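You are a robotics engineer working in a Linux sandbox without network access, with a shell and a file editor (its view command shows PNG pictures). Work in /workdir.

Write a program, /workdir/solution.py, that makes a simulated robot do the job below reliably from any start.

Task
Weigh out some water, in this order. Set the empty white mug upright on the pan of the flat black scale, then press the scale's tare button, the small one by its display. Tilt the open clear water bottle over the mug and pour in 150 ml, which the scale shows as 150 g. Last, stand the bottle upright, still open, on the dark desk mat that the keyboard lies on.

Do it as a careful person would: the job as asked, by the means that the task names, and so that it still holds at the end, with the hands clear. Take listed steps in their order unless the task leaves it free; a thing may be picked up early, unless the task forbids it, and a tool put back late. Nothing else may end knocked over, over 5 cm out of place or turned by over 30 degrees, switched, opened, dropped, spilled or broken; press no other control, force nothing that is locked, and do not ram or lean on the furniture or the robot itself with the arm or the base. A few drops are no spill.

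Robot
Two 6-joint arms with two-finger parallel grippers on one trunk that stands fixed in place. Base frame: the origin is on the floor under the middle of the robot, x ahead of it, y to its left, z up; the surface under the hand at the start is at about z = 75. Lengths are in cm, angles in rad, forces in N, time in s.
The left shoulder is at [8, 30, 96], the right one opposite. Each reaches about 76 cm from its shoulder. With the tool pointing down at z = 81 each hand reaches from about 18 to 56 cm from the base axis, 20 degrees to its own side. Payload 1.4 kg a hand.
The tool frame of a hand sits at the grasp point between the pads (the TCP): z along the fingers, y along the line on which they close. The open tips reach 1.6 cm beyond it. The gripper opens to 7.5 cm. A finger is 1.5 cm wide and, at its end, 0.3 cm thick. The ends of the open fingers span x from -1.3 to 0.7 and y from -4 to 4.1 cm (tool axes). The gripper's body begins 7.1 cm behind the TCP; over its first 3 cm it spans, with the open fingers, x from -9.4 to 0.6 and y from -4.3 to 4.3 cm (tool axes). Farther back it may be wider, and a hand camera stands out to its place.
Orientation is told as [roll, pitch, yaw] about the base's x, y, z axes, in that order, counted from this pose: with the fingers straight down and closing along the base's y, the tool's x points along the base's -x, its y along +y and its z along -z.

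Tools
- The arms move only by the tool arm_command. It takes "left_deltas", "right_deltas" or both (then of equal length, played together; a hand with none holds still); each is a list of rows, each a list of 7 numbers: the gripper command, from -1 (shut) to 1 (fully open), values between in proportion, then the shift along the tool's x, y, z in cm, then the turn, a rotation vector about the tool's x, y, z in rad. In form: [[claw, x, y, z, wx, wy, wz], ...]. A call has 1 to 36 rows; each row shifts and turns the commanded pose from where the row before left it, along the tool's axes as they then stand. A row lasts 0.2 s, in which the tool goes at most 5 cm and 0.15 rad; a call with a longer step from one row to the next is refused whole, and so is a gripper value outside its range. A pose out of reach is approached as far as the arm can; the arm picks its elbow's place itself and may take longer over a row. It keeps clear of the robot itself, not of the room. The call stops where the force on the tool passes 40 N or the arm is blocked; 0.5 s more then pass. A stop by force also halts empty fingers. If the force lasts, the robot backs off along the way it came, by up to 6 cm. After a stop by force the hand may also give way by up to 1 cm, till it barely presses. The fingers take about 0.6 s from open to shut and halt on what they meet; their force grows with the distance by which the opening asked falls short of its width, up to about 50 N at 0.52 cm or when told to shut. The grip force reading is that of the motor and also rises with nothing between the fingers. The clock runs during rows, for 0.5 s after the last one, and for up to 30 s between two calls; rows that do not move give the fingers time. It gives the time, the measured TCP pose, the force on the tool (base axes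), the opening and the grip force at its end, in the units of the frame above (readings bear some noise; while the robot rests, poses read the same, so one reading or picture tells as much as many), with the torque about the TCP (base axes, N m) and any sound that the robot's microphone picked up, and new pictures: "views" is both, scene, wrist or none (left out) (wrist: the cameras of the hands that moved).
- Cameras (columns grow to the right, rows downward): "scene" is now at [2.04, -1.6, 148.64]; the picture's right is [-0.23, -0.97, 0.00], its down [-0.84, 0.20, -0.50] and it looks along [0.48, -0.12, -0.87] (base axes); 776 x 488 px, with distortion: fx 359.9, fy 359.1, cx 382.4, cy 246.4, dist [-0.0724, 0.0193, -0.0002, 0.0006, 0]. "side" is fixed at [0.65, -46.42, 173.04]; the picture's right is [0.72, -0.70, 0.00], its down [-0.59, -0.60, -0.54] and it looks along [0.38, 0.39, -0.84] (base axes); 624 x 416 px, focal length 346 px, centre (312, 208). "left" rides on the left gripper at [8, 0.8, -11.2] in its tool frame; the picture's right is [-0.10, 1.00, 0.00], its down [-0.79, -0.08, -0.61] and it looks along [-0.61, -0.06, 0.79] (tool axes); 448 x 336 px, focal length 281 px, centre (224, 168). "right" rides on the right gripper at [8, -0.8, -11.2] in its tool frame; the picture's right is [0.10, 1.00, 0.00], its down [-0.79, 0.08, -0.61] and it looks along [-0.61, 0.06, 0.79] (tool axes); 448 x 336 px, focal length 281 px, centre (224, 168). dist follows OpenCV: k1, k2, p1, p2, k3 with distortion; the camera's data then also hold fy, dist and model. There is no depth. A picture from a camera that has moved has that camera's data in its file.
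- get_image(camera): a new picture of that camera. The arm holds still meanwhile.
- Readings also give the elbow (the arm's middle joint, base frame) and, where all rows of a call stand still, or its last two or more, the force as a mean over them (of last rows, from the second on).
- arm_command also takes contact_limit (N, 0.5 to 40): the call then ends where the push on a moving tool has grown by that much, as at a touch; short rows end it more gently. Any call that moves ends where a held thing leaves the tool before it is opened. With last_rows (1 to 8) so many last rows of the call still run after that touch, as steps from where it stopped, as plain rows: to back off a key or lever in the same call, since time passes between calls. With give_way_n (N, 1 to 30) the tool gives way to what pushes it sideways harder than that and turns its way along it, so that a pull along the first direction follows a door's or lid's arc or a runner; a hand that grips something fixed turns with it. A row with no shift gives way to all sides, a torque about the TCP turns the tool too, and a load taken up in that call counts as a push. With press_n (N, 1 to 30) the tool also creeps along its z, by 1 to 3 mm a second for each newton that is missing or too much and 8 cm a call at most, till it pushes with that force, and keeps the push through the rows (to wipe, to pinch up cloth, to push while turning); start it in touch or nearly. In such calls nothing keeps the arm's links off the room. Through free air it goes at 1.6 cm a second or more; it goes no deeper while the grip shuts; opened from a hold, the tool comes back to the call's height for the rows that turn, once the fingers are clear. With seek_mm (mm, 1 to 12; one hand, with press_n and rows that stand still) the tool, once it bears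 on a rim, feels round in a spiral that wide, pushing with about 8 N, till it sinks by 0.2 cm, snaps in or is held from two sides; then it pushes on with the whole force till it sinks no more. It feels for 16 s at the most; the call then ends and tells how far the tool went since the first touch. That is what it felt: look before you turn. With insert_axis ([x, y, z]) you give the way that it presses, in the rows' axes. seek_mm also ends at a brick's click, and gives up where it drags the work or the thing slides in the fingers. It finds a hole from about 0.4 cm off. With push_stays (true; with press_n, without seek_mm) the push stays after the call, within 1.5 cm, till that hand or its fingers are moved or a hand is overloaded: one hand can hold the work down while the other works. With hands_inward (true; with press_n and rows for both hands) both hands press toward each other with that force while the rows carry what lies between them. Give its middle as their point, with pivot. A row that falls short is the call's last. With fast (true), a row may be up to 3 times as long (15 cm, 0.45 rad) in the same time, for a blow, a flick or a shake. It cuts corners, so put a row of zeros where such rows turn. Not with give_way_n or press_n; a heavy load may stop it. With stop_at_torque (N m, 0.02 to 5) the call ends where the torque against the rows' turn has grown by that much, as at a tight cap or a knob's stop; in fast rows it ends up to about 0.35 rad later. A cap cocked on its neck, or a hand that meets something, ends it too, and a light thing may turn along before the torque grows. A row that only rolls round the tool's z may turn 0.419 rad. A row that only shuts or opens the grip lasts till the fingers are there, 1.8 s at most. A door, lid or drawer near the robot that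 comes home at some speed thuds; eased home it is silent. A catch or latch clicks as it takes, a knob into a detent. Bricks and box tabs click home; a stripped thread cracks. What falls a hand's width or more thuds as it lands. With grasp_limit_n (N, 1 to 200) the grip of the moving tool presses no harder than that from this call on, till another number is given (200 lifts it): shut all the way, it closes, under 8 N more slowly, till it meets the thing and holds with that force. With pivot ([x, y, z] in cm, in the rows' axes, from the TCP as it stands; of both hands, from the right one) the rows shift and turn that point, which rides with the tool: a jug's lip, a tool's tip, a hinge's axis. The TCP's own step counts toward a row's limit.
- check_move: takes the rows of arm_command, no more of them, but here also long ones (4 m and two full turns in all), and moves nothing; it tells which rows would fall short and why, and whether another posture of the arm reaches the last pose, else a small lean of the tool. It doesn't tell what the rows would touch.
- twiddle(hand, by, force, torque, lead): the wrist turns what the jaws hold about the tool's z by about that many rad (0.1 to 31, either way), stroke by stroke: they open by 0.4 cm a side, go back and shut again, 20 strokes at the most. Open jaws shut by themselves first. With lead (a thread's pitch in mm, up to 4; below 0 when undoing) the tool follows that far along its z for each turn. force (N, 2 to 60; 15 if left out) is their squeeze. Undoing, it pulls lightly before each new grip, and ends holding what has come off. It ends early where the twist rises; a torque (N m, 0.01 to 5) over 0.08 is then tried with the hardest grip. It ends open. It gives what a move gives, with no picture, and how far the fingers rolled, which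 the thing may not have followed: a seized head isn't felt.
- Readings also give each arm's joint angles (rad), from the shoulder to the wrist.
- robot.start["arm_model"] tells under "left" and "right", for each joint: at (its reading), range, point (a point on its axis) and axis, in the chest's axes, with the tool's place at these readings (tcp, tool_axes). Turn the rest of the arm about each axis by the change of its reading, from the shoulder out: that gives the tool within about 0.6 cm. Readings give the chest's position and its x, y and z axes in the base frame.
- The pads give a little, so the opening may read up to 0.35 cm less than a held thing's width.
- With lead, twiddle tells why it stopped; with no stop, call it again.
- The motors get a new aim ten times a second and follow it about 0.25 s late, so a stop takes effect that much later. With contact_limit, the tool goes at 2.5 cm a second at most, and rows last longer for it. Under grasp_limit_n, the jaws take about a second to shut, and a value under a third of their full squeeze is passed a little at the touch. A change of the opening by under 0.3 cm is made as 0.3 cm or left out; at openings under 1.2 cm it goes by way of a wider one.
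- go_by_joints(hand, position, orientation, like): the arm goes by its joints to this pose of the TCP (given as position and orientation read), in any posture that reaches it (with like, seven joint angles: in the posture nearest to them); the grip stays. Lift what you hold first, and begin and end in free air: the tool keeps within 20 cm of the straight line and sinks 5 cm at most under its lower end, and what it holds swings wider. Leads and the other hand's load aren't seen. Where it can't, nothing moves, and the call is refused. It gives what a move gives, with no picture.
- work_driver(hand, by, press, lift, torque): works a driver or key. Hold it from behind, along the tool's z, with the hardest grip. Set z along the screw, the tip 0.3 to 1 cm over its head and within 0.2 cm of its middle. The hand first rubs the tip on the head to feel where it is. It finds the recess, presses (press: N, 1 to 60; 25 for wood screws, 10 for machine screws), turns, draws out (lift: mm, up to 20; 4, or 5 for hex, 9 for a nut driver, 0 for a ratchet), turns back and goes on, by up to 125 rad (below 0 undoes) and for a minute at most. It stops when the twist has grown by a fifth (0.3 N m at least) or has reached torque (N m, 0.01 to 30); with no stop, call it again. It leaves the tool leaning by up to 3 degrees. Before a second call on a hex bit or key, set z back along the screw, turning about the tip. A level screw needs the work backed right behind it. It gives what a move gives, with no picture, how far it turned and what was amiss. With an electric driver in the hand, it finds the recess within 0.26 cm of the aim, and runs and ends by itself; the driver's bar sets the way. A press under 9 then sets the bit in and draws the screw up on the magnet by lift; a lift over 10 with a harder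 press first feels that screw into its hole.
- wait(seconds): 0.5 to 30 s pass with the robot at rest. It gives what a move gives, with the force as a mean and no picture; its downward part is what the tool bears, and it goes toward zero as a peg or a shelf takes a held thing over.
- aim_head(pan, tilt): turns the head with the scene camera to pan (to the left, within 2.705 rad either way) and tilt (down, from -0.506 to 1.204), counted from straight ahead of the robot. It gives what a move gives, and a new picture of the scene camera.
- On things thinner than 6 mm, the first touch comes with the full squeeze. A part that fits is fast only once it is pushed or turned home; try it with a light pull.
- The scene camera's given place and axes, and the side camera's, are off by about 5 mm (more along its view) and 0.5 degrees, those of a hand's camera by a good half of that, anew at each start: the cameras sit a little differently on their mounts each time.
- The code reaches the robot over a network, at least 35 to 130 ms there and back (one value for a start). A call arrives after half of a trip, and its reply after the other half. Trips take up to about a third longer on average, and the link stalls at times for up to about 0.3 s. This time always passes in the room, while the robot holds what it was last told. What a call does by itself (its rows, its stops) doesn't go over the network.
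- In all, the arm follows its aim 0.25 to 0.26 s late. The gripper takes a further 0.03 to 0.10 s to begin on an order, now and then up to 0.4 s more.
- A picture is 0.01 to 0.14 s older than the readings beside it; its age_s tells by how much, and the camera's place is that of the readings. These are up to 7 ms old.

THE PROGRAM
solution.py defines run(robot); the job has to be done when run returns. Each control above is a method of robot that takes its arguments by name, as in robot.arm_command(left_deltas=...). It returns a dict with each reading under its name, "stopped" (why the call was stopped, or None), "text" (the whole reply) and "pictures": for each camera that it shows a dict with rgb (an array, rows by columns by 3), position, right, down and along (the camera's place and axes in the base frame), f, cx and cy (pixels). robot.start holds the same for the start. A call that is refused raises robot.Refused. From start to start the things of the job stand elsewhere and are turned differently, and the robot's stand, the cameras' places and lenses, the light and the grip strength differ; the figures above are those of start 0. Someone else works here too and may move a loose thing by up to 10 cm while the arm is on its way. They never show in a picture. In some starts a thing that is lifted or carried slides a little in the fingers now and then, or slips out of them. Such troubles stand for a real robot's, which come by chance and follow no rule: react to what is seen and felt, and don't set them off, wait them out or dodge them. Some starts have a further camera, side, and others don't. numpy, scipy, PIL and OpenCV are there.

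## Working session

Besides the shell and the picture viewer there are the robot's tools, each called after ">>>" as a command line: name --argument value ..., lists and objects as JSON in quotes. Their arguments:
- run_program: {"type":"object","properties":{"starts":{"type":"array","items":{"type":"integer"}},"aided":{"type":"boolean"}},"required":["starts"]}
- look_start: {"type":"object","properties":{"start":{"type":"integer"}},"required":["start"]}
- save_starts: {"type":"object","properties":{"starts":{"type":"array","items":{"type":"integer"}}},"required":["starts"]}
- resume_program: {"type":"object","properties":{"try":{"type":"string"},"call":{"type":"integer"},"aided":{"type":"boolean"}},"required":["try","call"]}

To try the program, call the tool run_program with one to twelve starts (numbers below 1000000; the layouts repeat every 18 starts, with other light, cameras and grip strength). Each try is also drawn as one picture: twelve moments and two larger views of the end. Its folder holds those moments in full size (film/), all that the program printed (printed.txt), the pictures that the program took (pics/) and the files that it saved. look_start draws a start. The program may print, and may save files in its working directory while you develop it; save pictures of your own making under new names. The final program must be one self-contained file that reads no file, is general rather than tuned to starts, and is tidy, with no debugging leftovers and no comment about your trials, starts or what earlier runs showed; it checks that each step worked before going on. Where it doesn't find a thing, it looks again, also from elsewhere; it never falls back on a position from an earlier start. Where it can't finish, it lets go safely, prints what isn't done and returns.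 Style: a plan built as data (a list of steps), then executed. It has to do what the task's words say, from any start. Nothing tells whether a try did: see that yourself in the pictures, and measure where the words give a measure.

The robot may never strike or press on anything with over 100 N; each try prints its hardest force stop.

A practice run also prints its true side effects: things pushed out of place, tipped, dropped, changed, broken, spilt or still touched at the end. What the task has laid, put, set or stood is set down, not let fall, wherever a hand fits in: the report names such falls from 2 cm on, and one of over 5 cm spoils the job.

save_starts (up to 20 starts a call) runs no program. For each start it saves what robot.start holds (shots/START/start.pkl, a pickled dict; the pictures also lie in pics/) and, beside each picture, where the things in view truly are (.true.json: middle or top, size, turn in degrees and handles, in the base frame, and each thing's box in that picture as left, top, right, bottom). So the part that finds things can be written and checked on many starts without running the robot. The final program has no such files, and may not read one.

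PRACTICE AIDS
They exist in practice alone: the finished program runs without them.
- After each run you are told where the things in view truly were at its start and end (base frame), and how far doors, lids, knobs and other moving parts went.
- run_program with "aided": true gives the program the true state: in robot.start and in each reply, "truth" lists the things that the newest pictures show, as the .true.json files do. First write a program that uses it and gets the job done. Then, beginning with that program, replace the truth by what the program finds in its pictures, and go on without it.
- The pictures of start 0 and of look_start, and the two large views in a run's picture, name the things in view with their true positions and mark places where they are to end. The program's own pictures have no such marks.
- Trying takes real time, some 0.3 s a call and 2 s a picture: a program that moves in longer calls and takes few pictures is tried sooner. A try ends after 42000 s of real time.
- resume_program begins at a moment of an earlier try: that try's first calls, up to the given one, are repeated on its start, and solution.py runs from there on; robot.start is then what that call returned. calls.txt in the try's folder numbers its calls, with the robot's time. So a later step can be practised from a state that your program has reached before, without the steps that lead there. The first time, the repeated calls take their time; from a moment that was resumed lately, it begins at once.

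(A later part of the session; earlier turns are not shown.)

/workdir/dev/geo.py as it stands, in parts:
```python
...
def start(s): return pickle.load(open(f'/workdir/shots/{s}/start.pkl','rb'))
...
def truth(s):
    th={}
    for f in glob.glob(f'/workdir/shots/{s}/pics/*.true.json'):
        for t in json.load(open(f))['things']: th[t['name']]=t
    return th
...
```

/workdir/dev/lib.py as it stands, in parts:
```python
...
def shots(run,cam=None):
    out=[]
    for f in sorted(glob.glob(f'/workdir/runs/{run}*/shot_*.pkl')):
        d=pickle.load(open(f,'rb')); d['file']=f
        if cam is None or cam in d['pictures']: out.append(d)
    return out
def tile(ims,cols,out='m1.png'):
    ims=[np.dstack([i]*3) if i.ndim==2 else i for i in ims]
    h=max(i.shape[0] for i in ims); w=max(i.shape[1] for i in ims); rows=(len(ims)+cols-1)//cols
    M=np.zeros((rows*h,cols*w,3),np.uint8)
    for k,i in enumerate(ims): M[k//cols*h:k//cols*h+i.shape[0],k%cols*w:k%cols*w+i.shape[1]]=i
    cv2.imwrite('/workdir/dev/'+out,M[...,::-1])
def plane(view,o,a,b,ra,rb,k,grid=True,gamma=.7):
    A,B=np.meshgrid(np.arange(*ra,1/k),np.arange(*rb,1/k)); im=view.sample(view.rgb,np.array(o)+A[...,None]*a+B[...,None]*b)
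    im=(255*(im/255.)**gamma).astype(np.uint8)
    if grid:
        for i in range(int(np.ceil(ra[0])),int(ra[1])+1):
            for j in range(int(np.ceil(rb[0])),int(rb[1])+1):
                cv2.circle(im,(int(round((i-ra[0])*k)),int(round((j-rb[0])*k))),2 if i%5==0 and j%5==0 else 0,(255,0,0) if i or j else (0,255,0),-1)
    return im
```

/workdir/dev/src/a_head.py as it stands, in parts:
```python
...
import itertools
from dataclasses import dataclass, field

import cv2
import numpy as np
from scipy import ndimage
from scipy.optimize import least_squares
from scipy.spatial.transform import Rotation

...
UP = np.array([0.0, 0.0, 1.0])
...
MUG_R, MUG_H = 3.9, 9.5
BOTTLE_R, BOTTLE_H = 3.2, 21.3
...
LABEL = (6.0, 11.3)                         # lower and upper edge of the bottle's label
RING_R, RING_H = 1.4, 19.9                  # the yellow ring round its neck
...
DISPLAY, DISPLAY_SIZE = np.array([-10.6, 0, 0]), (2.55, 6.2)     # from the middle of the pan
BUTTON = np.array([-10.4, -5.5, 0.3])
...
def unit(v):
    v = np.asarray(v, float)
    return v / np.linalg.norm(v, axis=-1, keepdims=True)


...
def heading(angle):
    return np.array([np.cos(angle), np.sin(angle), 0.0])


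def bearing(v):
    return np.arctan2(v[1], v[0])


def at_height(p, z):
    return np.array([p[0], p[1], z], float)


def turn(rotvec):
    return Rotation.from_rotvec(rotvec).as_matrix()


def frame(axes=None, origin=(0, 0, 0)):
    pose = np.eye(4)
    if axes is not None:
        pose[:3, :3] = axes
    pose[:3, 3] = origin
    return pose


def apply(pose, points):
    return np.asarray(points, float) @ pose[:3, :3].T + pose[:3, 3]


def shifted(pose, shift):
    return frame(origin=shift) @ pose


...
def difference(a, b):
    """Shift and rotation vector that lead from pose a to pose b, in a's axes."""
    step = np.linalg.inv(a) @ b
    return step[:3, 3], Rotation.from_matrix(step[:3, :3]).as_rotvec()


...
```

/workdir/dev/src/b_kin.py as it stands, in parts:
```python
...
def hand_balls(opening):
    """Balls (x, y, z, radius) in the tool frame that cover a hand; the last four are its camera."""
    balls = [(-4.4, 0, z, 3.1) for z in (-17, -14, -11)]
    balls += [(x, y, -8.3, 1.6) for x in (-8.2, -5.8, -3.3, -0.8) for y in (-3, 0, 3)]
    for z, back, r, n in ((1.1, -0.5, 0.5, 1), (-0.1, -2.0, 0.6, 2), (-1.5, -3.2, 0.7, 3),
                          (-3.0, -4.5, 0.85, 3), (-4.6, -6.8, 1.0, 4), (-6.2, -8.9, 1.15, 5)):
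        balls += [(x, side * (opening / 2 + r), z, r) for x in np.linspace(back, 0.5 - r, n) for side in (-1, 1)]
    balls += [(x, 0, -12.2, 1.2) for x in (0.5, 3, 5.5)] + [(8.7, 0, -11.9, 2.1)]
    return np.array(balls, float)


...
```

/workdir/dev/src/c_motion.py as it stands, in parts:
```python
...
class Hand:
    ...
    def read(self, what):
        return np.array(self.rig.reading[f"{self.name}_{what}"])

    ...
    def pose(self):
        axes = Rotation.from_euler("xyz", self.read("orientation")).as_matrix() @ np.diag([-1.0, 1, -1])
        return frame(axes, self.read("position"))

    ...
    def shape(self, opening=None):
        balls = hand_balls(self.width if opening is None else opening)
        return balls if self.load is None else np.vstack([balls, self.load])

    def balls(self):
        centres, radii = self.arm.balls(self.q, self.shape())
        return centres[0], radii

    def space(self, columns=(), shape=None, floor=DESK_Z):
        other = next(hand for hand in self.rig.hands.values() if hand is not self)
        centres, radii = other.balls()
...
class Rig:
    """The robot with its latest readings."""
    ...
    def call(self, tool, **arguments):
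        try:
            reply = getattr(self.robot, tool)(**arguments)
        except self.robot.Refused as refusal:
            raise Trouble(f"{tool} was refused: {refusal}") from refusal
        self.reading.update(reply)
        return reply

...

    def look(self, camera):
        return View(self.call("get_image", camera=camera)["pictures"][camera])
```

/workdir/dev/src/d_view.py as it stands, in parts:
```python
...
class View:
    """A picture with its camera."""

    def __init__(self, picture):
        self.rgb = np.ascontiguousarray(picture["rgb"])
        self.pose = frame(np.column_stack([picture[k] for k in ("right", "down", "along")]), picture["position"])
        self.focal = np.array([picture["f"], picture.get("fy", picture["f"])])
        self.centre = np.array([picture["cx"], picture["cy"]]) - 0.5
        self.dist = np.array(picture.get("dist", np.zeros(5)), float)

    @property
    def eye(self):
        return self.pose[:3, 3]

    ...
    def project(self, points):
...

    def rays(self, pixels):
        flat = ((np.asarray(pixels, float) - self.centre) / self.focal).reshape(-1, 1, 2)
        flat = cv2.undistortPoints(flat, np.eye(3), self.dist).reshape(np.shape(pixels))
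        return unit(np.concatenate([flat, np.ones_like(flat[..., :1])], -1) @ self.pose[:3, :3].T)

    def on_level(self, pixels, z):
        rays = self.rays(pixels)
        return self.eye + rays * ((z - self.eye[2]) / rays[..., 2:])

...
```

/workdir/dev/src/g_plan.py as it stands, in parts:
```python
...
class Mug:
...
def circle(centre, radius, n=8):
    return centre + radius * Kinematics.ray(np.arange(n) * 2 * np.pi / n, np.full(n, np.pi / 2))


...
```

View /workdir/dev/m1.png

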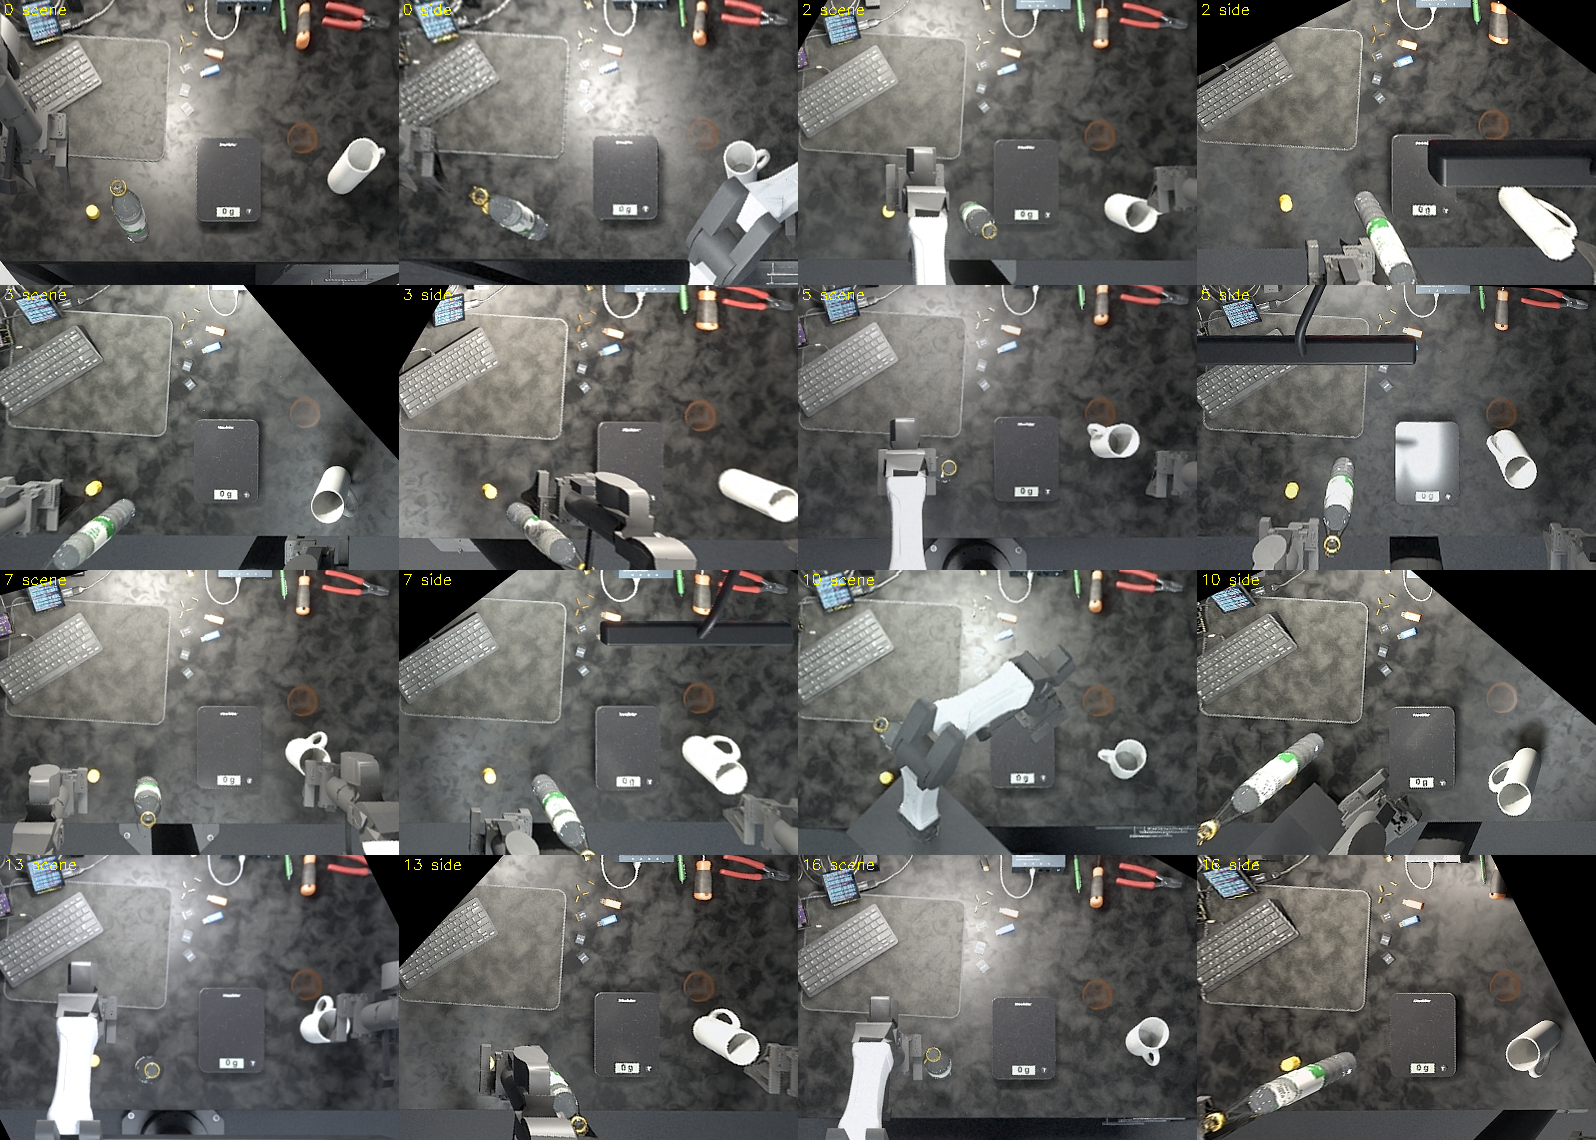

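```bash
cd /workdir/dev; cat > t5.py <<'E'
from lib import *
T=geo.truth(1)
for n in('parts scale pan','parts scale','mug','water bottle','desk mat','parts scale tare button'): print({k:v for k,v in T[n].items() if k not in('box',)})
ims=[]
def crop(d,cam,x,y,r=40):
    im=d['pictures'][cam]['rgb']; im=cv2.getRectSubPix(im,(2*r,2*r),(x,y)); ims.append(cv2.resize((255*(im/255.)**.8).astype(np.uint8),(400,400),interpolation=cv2.INTER_CUBIC))
S=shots('008','right')
for k in(0,16,50,77): crop(S[k],'right',42,85)
S=shots('007')
for d in S:
    n=int(os.path.basename(d['file'])[5:8])
    if n==41: crop(d,'left',228,248)
    if n==148: crop(d,'left',215,245)
    if n==26: crop(d,'right',412,292)
    if n==37: crop(d,'right',222,85,50)
print([ (os.path.basename(d['file'])[5:8],d['tag']) for d in S if 'tilt' in d['tag'] and 'right' in d['pictures']][:12])
for d in S:
    if d['tag'] in('tilt48','tilt55','tilt61') and 'right' in d['pictures']: ims.append(d['pictures']['right']['rgb'][:,:400])
tile(ims,4)
E
python3 t5.py
```

```text
{'name': 'parts scale pan', 'top': [44.8, -1.0, 76.8], 'size': [14.6, 14.0], 'yaw': -90.0}
{'name': 'parts scale', 'centre': [43.0, -1.0, 75.9], 'size': [17.0, 22.0, 1.8], 'yaw': -90.0, 'tilt': 0, 'foot_top_z': [75.0, 76.8]}
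{'name': 'mug', 'centre': [47.3, -23.6, 79.7], 'size': [11.6, 7.8, 9.5], 'yaw': -47.0, 'tilt': 0, 'foot_top_z': [75.0, 84.5], 'handles': [[51.0, -27.5, 80.5]]}
{'name': 'water bottle', 'centre': [42.4, 16.8, 85.6], 'size': [6.4, 6.4, 21.3], 'yaw': -88.0, 'tilt': 0, 'foot_top_z': [75.0, 96.3]}
{'name': 'desk mat', 'centre': [65.9, 36.5, 75.1], 'size': [43.0, 32.2, 0.3], 'yaw': -93.0, 'tilt': 0, 'foot_top_z': [75.0, 75.3]}
{'name': 'parts scale tare button', 'centre': [34.4, -6.5, 76.9], 'handles': [[34.4, -6.5, 77.1]], 'moves': 'slides', 'axis': [0.0, 0.0, -1.0], 'now': -0.0, 'shut_open': [0.0, 0.2]}
[('067', 'tilt48'), ('071', 'tilt52'), ('073', 'tilt55'), ('075', 'tilt58'), ('077', 'tilt61'), ('079', 'tilt64'), ('081', 'tilt64'), ('083', 'tilt64'), ('085', 'tilt67'), ('087', 'tilt67'), ('089', 'tilt67'), ('091', 'tilt70')]
```

View /workdir/dev/m1.png

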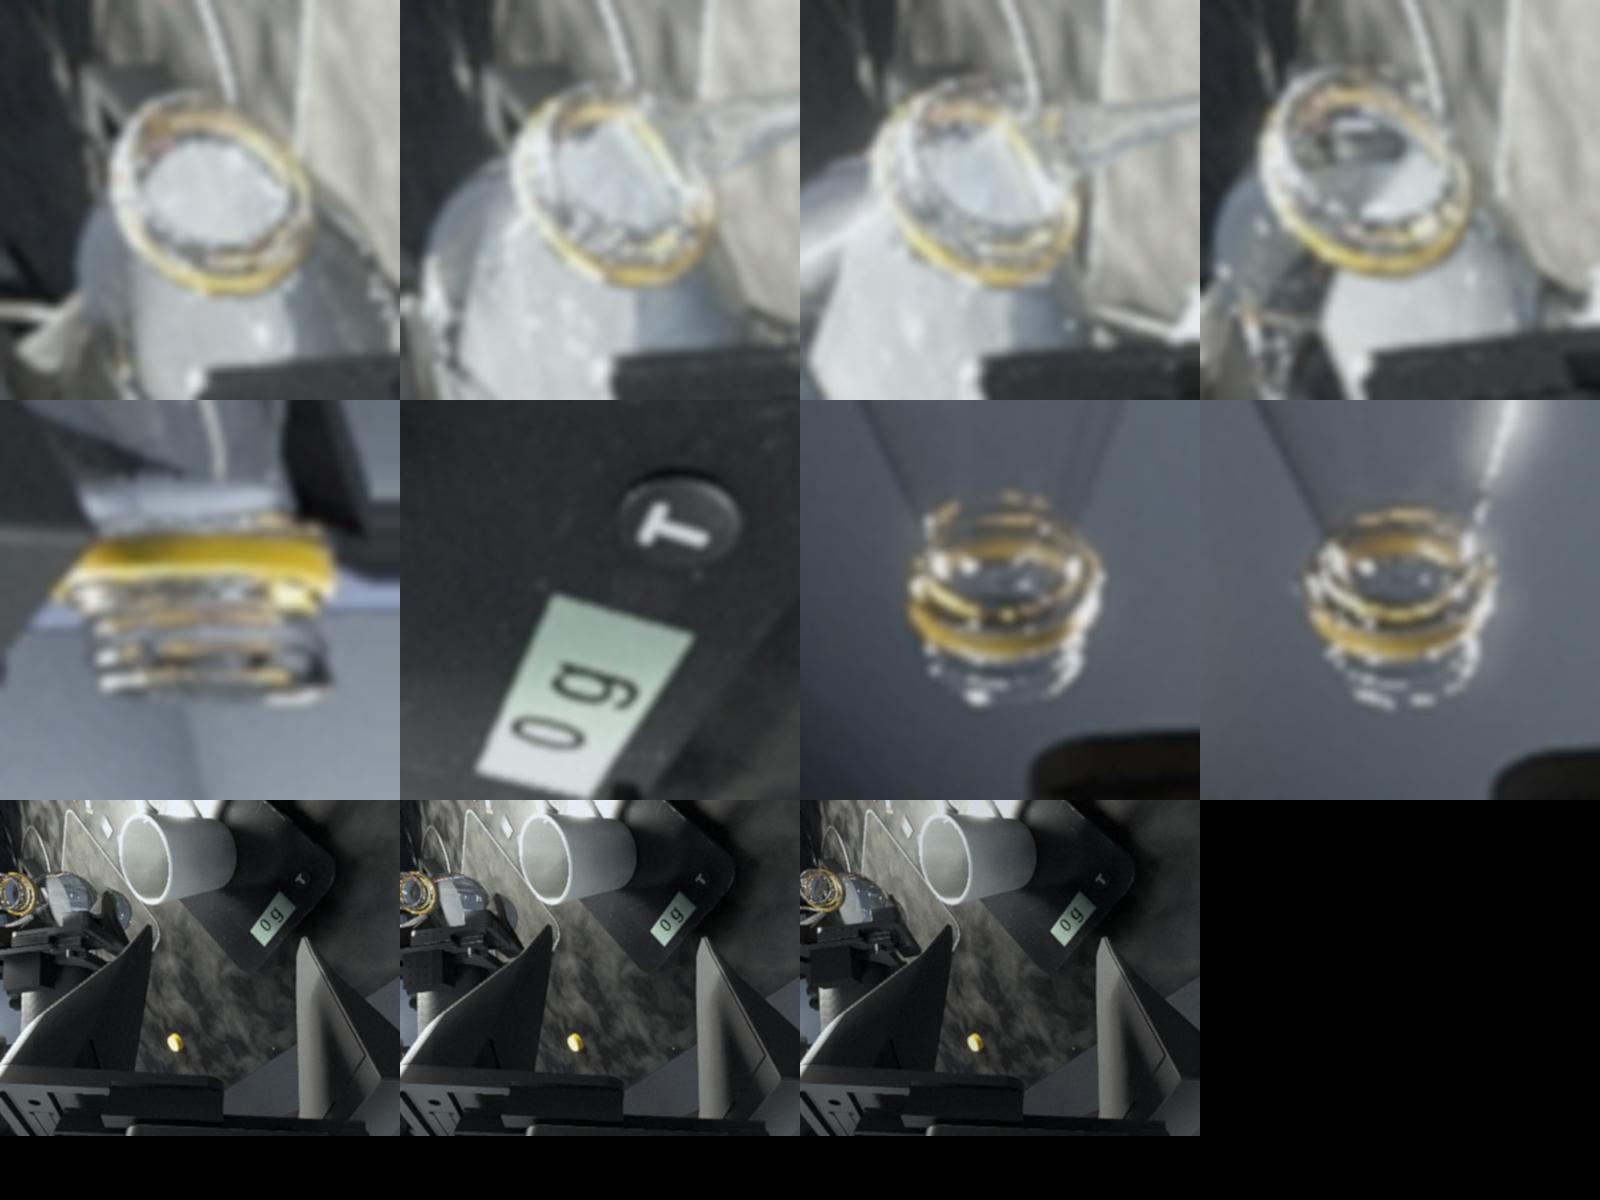

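```bash
cd /workdir/dev; python3 - <<'E'
import re
p='src/d_view.py'; s=open(p).read()
s=s.replace('''    """A picture with its camera."""

    def __init__(self, picture):
        self.rgb = np.ascontiguousarray(picture["rgb"])
''','''    """A picture with its camera, and the balls of the robot that may hide things in it."""

    def __init__(self, picture, balls=()):
        self.rgb, self.balls = np.ascontiguousarray(picture["rgb"]), np.reshape(balls, (-1, 4))
''')
i=s.index('    def on_level')
s=s[:i].rstrip()+'\n'
i=s.index('    def rays'); s=s[:i]
s+='''    @cached_property
    def tones(self):
        """Brightness, as it is and against the surroundings, and how green and how yellow each pixel is."""
        red, green, blue = cv2.split(cv2.GaussianBlur(self.rgb.astype(np.float32), (0, 0), 0.7))
        grey = (red + green + blue) / 3
        return {"grey": grey, "light": grey / (cv2.GaussianBlur(grey, (0, 0), 7) + 12),
                "green": (green - np.maximum(red, blue)) / (grey + 25),
                "yellow": (np.minimum(red, green) - blue) / (grey + 25)}

    @cached_property
    def free_depth(self):
        """How far each pixel sees before the robot is in the way."""
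        image = np.full(self.rgb.shape[:2], 1e3, np.float32)
        depths, pixels = self.depth(self.balls[:, :3]), self.project(self.balls[:, :3])
        for k in np.argsort(-depths):
            if depths[k] > 2 * self.balls[k, 3]:
                radius = self.focal[0] * self.balls[k, 3] / depths[k]
                cv2.circle(image, tuple(map(int, pixels[k])), int(radius) + 1, float(depths[k]), -1)
        image[:2], image[-2:], image[:, :2], image[:, -2:] = 0, 0, 0, 0
        return image

    def shows(self, points, pixels=None):
        depth = self.depth(points)
        pixels = self.project(points) if pixels is None else pixels
        return (depth > 2) & (sample(self.free_depth, pixels, cv2.INTER_NEAREST) > depth)

    def at(self, tone, points):
        return sample(self.tones[tone], self.project(points))


def sample(image, pixels, how=cv2.INTER_LINEAR):
    """The values of an image at an array of pixels."""
    flat = np.clip(pixels, -1e4, 1e4).astype(np.float32).reshape(-1, 2)
    rows = np.resize(flat, (len(flat) // 1024 + 1, 1024, 2))
    values = cv2.remap(image, rows, None, how, borderMode=cv2.BORDER_REPLICATE)
    return values.reshape(-1)[:len(flat)].reshape(pixels.shape[:-1])
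'''
open(p,'w').write(s)
p='src/a_head.py'; s=open(p).read()
s=s.replace("from dataclasses import dataclass, field\n","from dataclasses import dataclass, field\nfrom functools import cached_property\n").replace("from scipy.optimize import least_squares\n","")
open(p,'w').write(s)
p='lib.py'; s=open(p).read()
s=s.replace("im=view.sample(view.rgb,np.array(o)+A[...,None]*a+B[...,None]*b)","im=cv2.remap(view.rgb,view.project(np.array(o)+A[...,None]*a+B[...,None]*b).astype(np.float32),None,cv2.INTER_CUBIC)")
s+='''
_rig=[]
def view_of(d,cam):
    "View of a saved shot or start, with the robot's balls"
    if not _rig: _rig.append(Rig(type('F',(),{'start':geo.start(1)})))
    rig=_rig[0]; rig.reading.update({k:v for k,v in d.items() if k!='pictures'})
    return View(d['pictures'][cam],rig.balls())
def layout(s):
    T=geo.truth(s); t=T['parts scale pan']; scale=frame(turn(UP*np.radians(t['yaw']+90)),t['top'])
    def c(n): return at_height(T[n]['centre'],75) if n in T else None
    return scale,(Mug(c('mug'),np.radians(T['mug']['yaw'])) if 'mug' in T else None),c('water bottle')
def overlay(view,outline,pose,k=2,box=None,gamma=.75):
    im=cv2.resize((255*(view.rgb/255.)**gamma).astype(np.uint8),None,fx=k,fy=k,interpolation=cv2.INTER_CUBIC); U=[]
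    for o,P in zip(*((outline,pose) if isinstance(outline,list) else ([outline],[pose]))):
        for l in o(apply(np.linalg.inv(P),view.eye)):
            X=apply(P,l.points); u=view.project(X); U.append(u)
            for p,s in zip((u+.5)*k-.5,view.shows(X)): cv2.circle(im,(int(round(p[0])),int(round(p[1]))),1,(255,0,0) if s else (0,0,255),-1)
    if box:
        c=(np.vstack(U).min(0)+np.vstack(U).max(0))/2*k; im=cv2.getRectSubPix(im,box,(float(round(c[0])+.5),float(round(c[1])+.5)))
    return im
'''
open(p,'w').write(s)
p='src/c_motion.py'; s=open(p).read()
s=s.replace('''    def look(self, camera):
        return View(self.call("get_image", camera=camera)["pictures"][camera])
''','''    def balls(self):
        return np.vstack([np.column_stack(hand.balls(hand_balls(hand.width))) for hand in self.hands.values()])

    def look(self, camera):
        return View(self.call("get_image", camera=camera)["pictures"][camera], self.balls())
''').replace('''    def balls(self):
        centres, radii = self.arm.balls(self.q, self.shape())
''','''    def balls(self, shape=None):
        centres, radii = self.arm.balls(self.q, self.shape() if shape is None else shape)
''')
open(p,'w').write(s)
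E
cat > src/e_outline.py <<'E'


# ---------------------------------------------------------------- outlines of things

@dataclass
class Line:
    """A line on a thing: an edge with more of `tone` on its left, or a stripe of `width`."""
    points: np.ndarray
    tone: str
    contrast: float
    width: float = 0.0
    either_side: bool = False

    def trace(self, view, points):
        """Where these points of it show, its left-hand normals there, and the pixels to a cm."""
        pixels = view.project(points)
        along = unit(np.gradient(pixels, axis=-2) + 1e-9)
        return pixels, along[..., ::-1] * (1, -1), view.focal[0] / np.maximum(view.depth(points), 2)

    def response(self, view, pixels, normals, scale, blur):
        """How much these pixels look like the line; 1 is as it should be."""
        image = view.tones[self.tone]
        across = normals * np.maximum(self.width * scale + 0.5 * blur, blur)[..., None]
        left, right = sample(image, pixels + across), sample(image, pixels - across)
        if self.width:
            return (sample(image, pixels) - np.maximum(left, right)) / self.contrast
        return (abs(left - right) if self.either_side else left - right) / self.contrast


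def arc(radius, z, middle, half, n):
    angles = np.asarray(middle)[..., None] + np.asarray(half)[..., None] * np.linspace(-1 + 1 / n, 1 - 1 / n, n)
    return np.stack([radius * np.cos(angles), radius * np.sin(angles), z + 0 * angles], -1)


def flanks(radius, low, high, facing, half, n):
    """The two sides of an upright cylinder as they show."""
    heights = np.linspace(low, high, n)[:, None] * UP
    return arc(radius, 0, facing + half, 0, 1) + heights, arc(radius, 0, facing - half, 0, 1) + heights[::-1]


def near_side(eye, radius):
    """Middle and half width of the part of an upright cylinder that faces the eye."""
    return np.arctan2(eye[..., 1], eye[..., 0]), np.arccos(np.minimum(radius / np.hypot(eye[..., 0], eye[..., 1]), 1))


def mug_shadow(eye, n=7):
    facing, half = near_side(eye, MUG_R)
    rounds = arc(MUG_R, MUG_H - 0.2, facing + np.pi, np.pi - half, 2 * n), arc(MUG_R - 0.15, 0.2, facing, half, n)
    return [Line(points, "light", 0.5) for points in (*rounds, *flanks(MUG_R, 1, MUG_H - 1, facing, half, n))]


def mug_outline(eye):
    facing, half = near_side(eye, MUG_R)
    return [*mug_shadow(eye, 10), Line(arc(MUG_R - 0.5, MUG_H - 0.1, facing, -np.pi, 36), "light", 0.15),
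            Line(arc(MUG_R - 0.05, MUG_H - 0.2, facing, half, 14), "light", 0.12)]


def ring_outline(eye):
    facing, _ = near_side(eye, RING_R)
    return [Line(arc(RING_R, RING_H, facing, 1.7, 14), "yellow", 0.22, 0.4),
            Line(arc(RING_R - 0.1, RING_H, facing + np.pi, 1.4, 7), "yellow", 0.22, 0.4)]


def label_outline(eye):
    facing, half = near_side(eye, BOTTLE_R)
    low, high = LABEL
    return [Line(arc(BOTTLE_R, low, facing, 0.85 * half, 14), "green", 0.22),
            Line(arc(BOTTLE_R, high, facing, -0.85 * half, 10), "light", 0.25, either_side=True),
            *(Line(p, "green", 0.2) for p in flanks(BOTTLE_R, low + 0.15, low + 0.4, facing, half, 3)),
            *(Line(p, "light", 0.35, either_side=True) for p in flanks(BOTTLE_R, low + 0.8, high - 0.3, facing, half, 7))]


def bottle_outline(eye):
    return ring_outline(eye) + label_outline(eye)


def segment(a, b, n):
    return np.linspace(a, b, 2 * n + 1)[1::2]


def panel_outline(eye):
    """The scale's display and the T on its tare button."""
    corners = DISPLAY + np.array([(1, 1, 0), (-1, 1, 0), (-1, -1, 0), (1, -1, 0), (1, 1, 0)]) * (*DISPLAY_SIZE, 0) / 2
    sides = [Line(segment(a, b, n), "light", 0.6) for a, b, n in zip(corners, corners[1:], (7, 12, 7, 12))]
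    strokes = ((0.3, -0.3, 0), (0.3, 0.3, 0)), ((0.2, 0, 0), (-0.4, 0, 0))
    return sides + [Line(BUTTON + segment(a, b, 4), "light", 0.4, 0.22) for a, b in strokes]


def likeness(view, lines, pose, shifts=((0, 0, 0),), blur=1.5):
    """For each shift of the thing: how well its lines show, and how much of them is in sight."""
    values, seen = [], []
    for line in lines:
        points = apply(pose, line.points) + np.asarray(shifts)[:, None]
        pixels, normals, scale = line.trace(view, points)
        values.append(np.clip(line.response(view, pixels, normals, scale, blur), -0.5, 1))
        seen.append(view.shows(points, pixels))
    values, seen = np.hstack(values), np.hstack(seen)
    return (values * seen).sum(1) / np.maximum(seen.sum(1), 1), seen.mean(1)


def lines_of(outline, view, pose):
    return outline(apply(np.linalg.inv(pose), view.eye))


def search(view, outline, pose, reach, depths=(-2, -1, 0, 1, 2), count=4):
    """The shifts of a thing, within `reach` across the line of sight, that fit the picture best."""
    lines = lines_of(outline, view, pose)
    middle = apply(pose, np.vstack([line.points for line in lines]).mean(0))
    ray, step = unit(middle - view.eye), 3.5 * view.depth(middle) / view.focal[0]
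    right = unit(np.cross(view.pose[:3, 1], ray))
    ticks = np.arange(-(reach // step), reach // step + 1) * step
    grid = np.stack(np.meshgrid(ticks, ticks, depths, indexing="ij"), -1)
    shifts = grid.reshape(-1, 3) @ np.array([right, np.cross(ray, right), ray])
    value, seen = likeness(view, lines, pose, shifts, 3.0)
    score = ((value - 0.2) * seen - 0.01 * np.linalg.norm(shifts, axis=1)).reshape(grid.shape[:3])
    peaks = np.flatnonzero(score == ndimage.maximum_filter(score, 3))
    return shifts[peaks[np.argsort(-score.flat[peaks])[:count]]]


def refine(view, outline, pose, spread, shift=(0, 0, 0)):
    """Draw the lines onto the picture.  `spread` is how far `pose` may be off: cm along and rad about each axis."""
    pivot = apply(pose, np.vstack([line.points for line in lines_of(outline, view, pose)]).mean(0))

    def moved(x):
        return frame(turn(x[3:]), pivot + x[:3]) @ shifted(pose, -pivot)

    x, prior = np.concatenate([shift, np.zeros(3)]), np.diag(1 / np.square(spread))
    for reach in (6, 4, 3, 2):
        now, offsets, rows = moved(x), np.arange(-reach, reach + 0.1, 0.25)[:, None], []
        nudged = [moved(x + 1e-3 * axis) for axis in np.eye(6)]
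        for line in lines_of(outline, view, now):
            points = apply(now, line.points)
            pixels, normals, scale = line.trace(view, points)
            response = line.response(view, pixels + offsets[..., None] * normals, normals, scale, 1.2)
            best = np.argmax(response * np.exp(-0.4 * (offsets / reach) ** 2), 0)
            weight = np.clip(response[best, np.arange(len(best))], 0, 1) * (abs(offsets[best, 0]) < reach)
            slopes = [((view.project(apply(p, line.points)) - pixels) * normals).sum(1) / 1e-3 for p in nudged]
            rows.append(np.column_stack([*slopes, offsets[best, 0], weight * view.shows(points, pixels)]))
        rows = np.vstack(rows)
        slopes, gaps, step = rows[:, :6], rows[:, 6], np.zeros(6)
        for _ in range(5):
            weights = 0.4 * rows[:, 7] / (1 + ((gaps - slopes @ step) / (0.35 * reach)) ** 2)
            step = np.linalg.solve(slopes.T * weights @ slopes + prior, slopes.T @ (weights * gaps) - prior @ x)
        x = x + step
    return moved(x)


def locate(view, outline, pose, reach=4.0, spread=(2, 2, 2, 0.06, 0.06, 0.06), depths=(-2, -1, 0, 1, 2)):
    """Find a thing near `pose` in a close picture: (its pose, how well it shows from 0 to 1)."""
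    def quality(found):
        value, seen = likeness(view, lines_of(outline, view, found), found)
        return float(value[0] * min(1, 0.4 + seen[0]) * (seen[0] > 0.25))

    fits = [refine(view, outline, pose, spread, shift) for shift in search(view, outline, pose, reach, depths)]
    best = max(fits, key=quality)
    return best, quality(best)
E
cat > t6.py <<'E'
from lib import *
def tp(d,n):
    for t in d.get('truth',[]):
        if t['name']==n: return t
ims=[]; scale=layout(1)[0]
for d in shots('007'):
    n=int(os.path.basename(d['file'])[5:8]); cam=list(d['pictures'])[0]
    job={8:'m',11:'m',18:'m',26:'m',39:'m',29:'p',32:'p',37:'p',71:'p',41:'b',46:'b',49:'b',58:'l',148:'b',61:'m',146:'l'}.get(n)
    if not job: continue
    v=view_of(d,cam)
    if job=='m': t=tp(d,'mug'); P=frame(None,np.array(t['centre'])-4.75*UP); o=mug_outline
    if job=='p': P=scale; o=panel_outline
    if job in'bl': t=tp(d,'water bottle'); P=frame(None,np.array(t['centre'])-10.65*UP); o=bottle_outline if job=='b' else label_outline
    t0=time.process_time(); F,q=locate(v,o,P); dt=time.process_time()-t0
    ref={'m':(0,0,9.5),'p':BUTTON}.get(job,(0,0,8.8))
    print(n,d['tag'],job,'q %.2f'%q,'shift',apply(F,ref)-apply(P,ref),'rot',np.degrees(difference(P,F)[1]),'%.2fs'%dt)
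    im=overlay(v,o,F,1.5,(420,400)); cv2.putText(im,f'{n} {q:.2f}',(3,14),0,.5,(255,255,0)); ims.append(im)
tile(ims,4)
E
python3 t6.py
```

```text
8 mug7 m q 0.68 shift [-2.44  1.17  0.75] rot [ 1.77 -0.59  0.28] 0.15s
11 mug4 m q 0.60 shift [-2.37  1.05  0.73] rot [ 2.29 -0.78 -0.2 ] 0.15s
18 muglift m q 0.58 shift [-2.31  1.1   0.46] rot [-3.23 -0.01 -0.11] 0.19s
26 mugput m q 0.72 shift [-2.57  1.    0.96] rot [ 1.64 -1.52  0.02] 0.13s
29 btn5 p q 0.98 shift [-0.41 -0.87  0.24] rot [ 0.2   0.8  -3.68] 0.07s
32 btn1.5 p q 0.93 shift [-0.25 -1.03  0.35] rot [-0.33  0.7  -3.56] 0.08s
37 btn5 p q 0.99 shift [-0.47 -0.76  0.28] rot [ 0.21  0.66 -3.51] 0.07s
39 watch m q 0.72 shift [-1.83 -0.41  0.59] rot [3.21 0.6  0.17] 0.07s
41 bot7.5 b q 0.63 shift [ 0.4  -0.07  0.16] rot [ 5.44 -1.2   0.06] 0.10s
46 bot4.2 b q 0.56 shift [ 0.44 -0.06  0.16] rot [ 4.86 -1.15 -0.07] 0.11s
49 bot2 b q 0.50 shift [ 1.68 -0.96  0.46] rot [ 1.99 -1.98 -0.14] 0.13s
58 botlift l q 0.70 shift [ 1.65 -1.23  0.64] rot [-1.69  0.42 -0.13] 0.14s
61 ready m q 0.46 shift [-0.22  0.74 -0.01] rot [-2.47 -3.8   0.01] 0.13s
71 tilt52 p q 0.96 shift [-0.48 -0.37  0.05] rot [ 2.13  0.02 -3.33] 0.06s
146 stood l q 0.83 shift [ 1.46 -0.31  0.2 ] rot [ 3.05 -1.51  0.24] 0.16s
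148 stood b q 0.45 shift [ 0.6   0.02 -0.36] rot [ 1.84 -3.38  0.06] 0.10s
```

View /workdir/dev/m1.png

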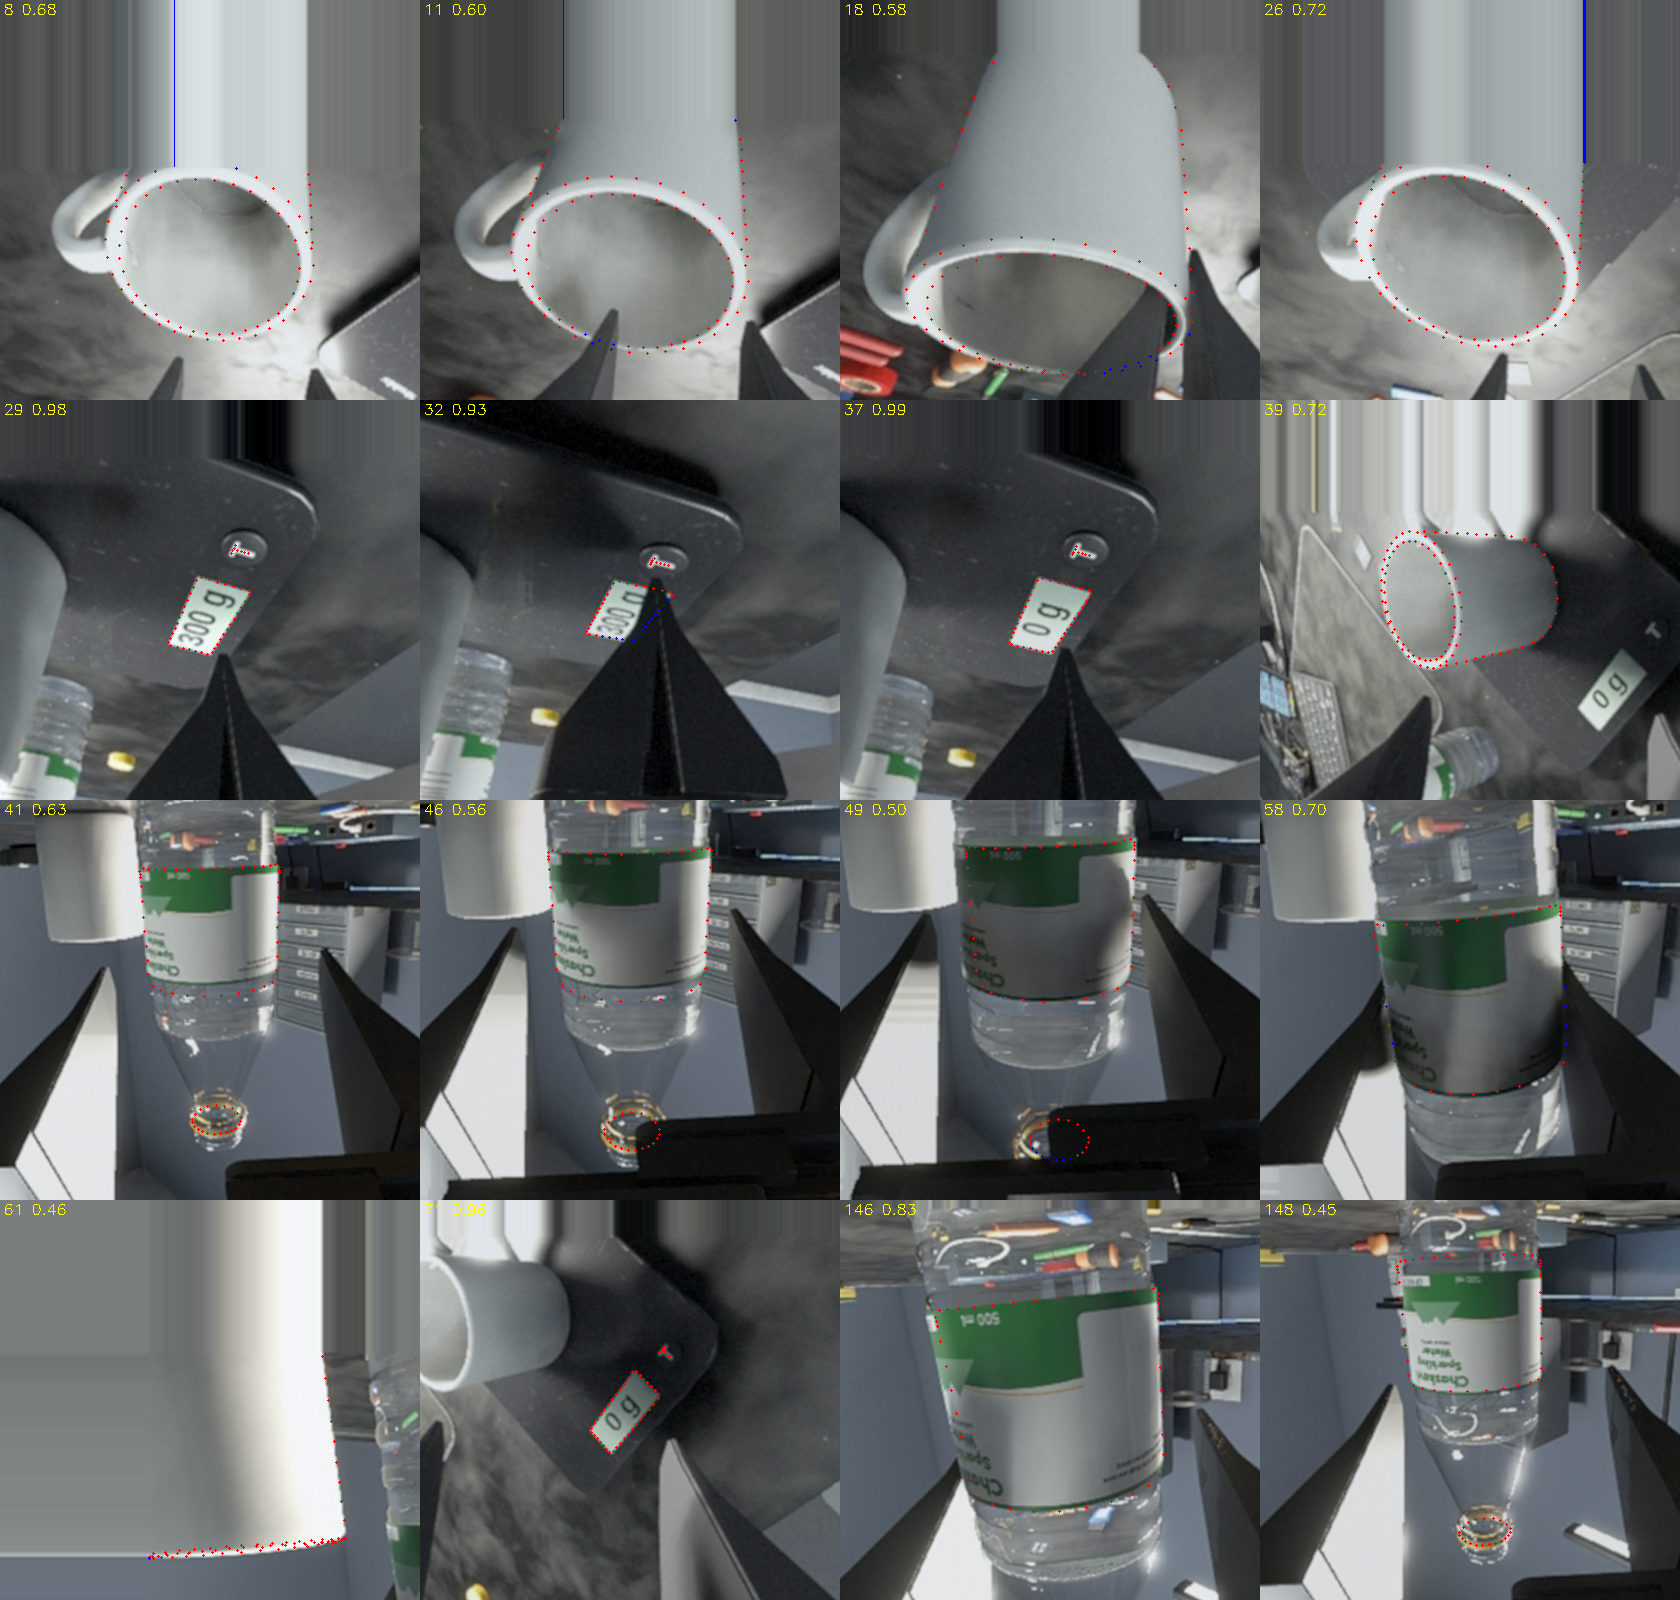

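```bash
cd /workdir/dev; python3 - <<'E'
p='lib.py'; s=open(p).read()
s=s.replace("(Mug(c('mug'),np.radians(T['mug']['yaw'])) if","(Mug(c('mug')-1.9*heading(np.radians(T['mug']['yaw'])),np.radians(T['mug']['yaw'])) if")
s+='''
def tp(d,n):
    for t in d.get('truth',[]):
        if t['name']==n: return t
def shot(run,n): return pickle.load(open(glob.glob(f'/workdir/runs/{run}*/shot_{n:03d}_*.pkl')[0],'rb'))
'''
open(p,'w').write(s)
p='src/b_kin.py'; s=open(p).read()
s=s.replace("    balls += [(x, 0, -12.2, 1.2)","    balls += [(-0.6, y, -7.3, 1.25) for y in (-3, -1.5, 0, 1.5, 3)]\n    balls += [(x, 0, -12.2, 1.2)")
open(p,'w').write(s)
E
cat > t7.py <<'E'
from lib import *
ims=[]
for n in (41,46,49):
    d=shot('007',n); v=view_of(d,'left'); t=tp(d,'water bottle'); P=frame(None,np.array(t['centre'])-10.65*UP)
    if n==41: F,q=locate(v,bottle_outline,P); print(F)
    e=apply(np.linalg.inv(F),v.eye); print(e)
    side=F[:3,:3]@heading(bearing(e)+np.pi/2)
    ims.append(plane(v,F[:3,3],side,-F[:3,2],(-5,5),(-25,0),36))
tile(ims,3)
for d in shots('005'): print(os.path.basename(d['file']),d['tag'],end='; ')
E
python3 t7.py
```

```text
[[ 1.   -0.   -0.02 42.98]
 [ 0.    1.   -0.09 17.56]
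 [ 0.02  0.09  1.   75.15]
 [ 0.    0.    0.    1.  ]]
[-12.58  16.18   5.18]
[-11.03  13.31   4.56]
[-9.47 11.66  4.5 ]
shot_005_right.pkl ; shot_008_right.pkl ; shot_011_right.pkl ; shot_014_right.pkl ; shot_016_right.pkl ; shot_018_right.pkl ; shot_020_right.pkl ; shot_023_right.pkl ; shot_026_right.pkl ; shot_031_left.pkl ; shot_033_left.pkl ; shot_035_left.pkl ; shot_039_right.pkl ; shot_041_right.pkl ; shot_043_right.pkl ; shot_044_scene.pkl ; shot_045_side.pkl ; 
```

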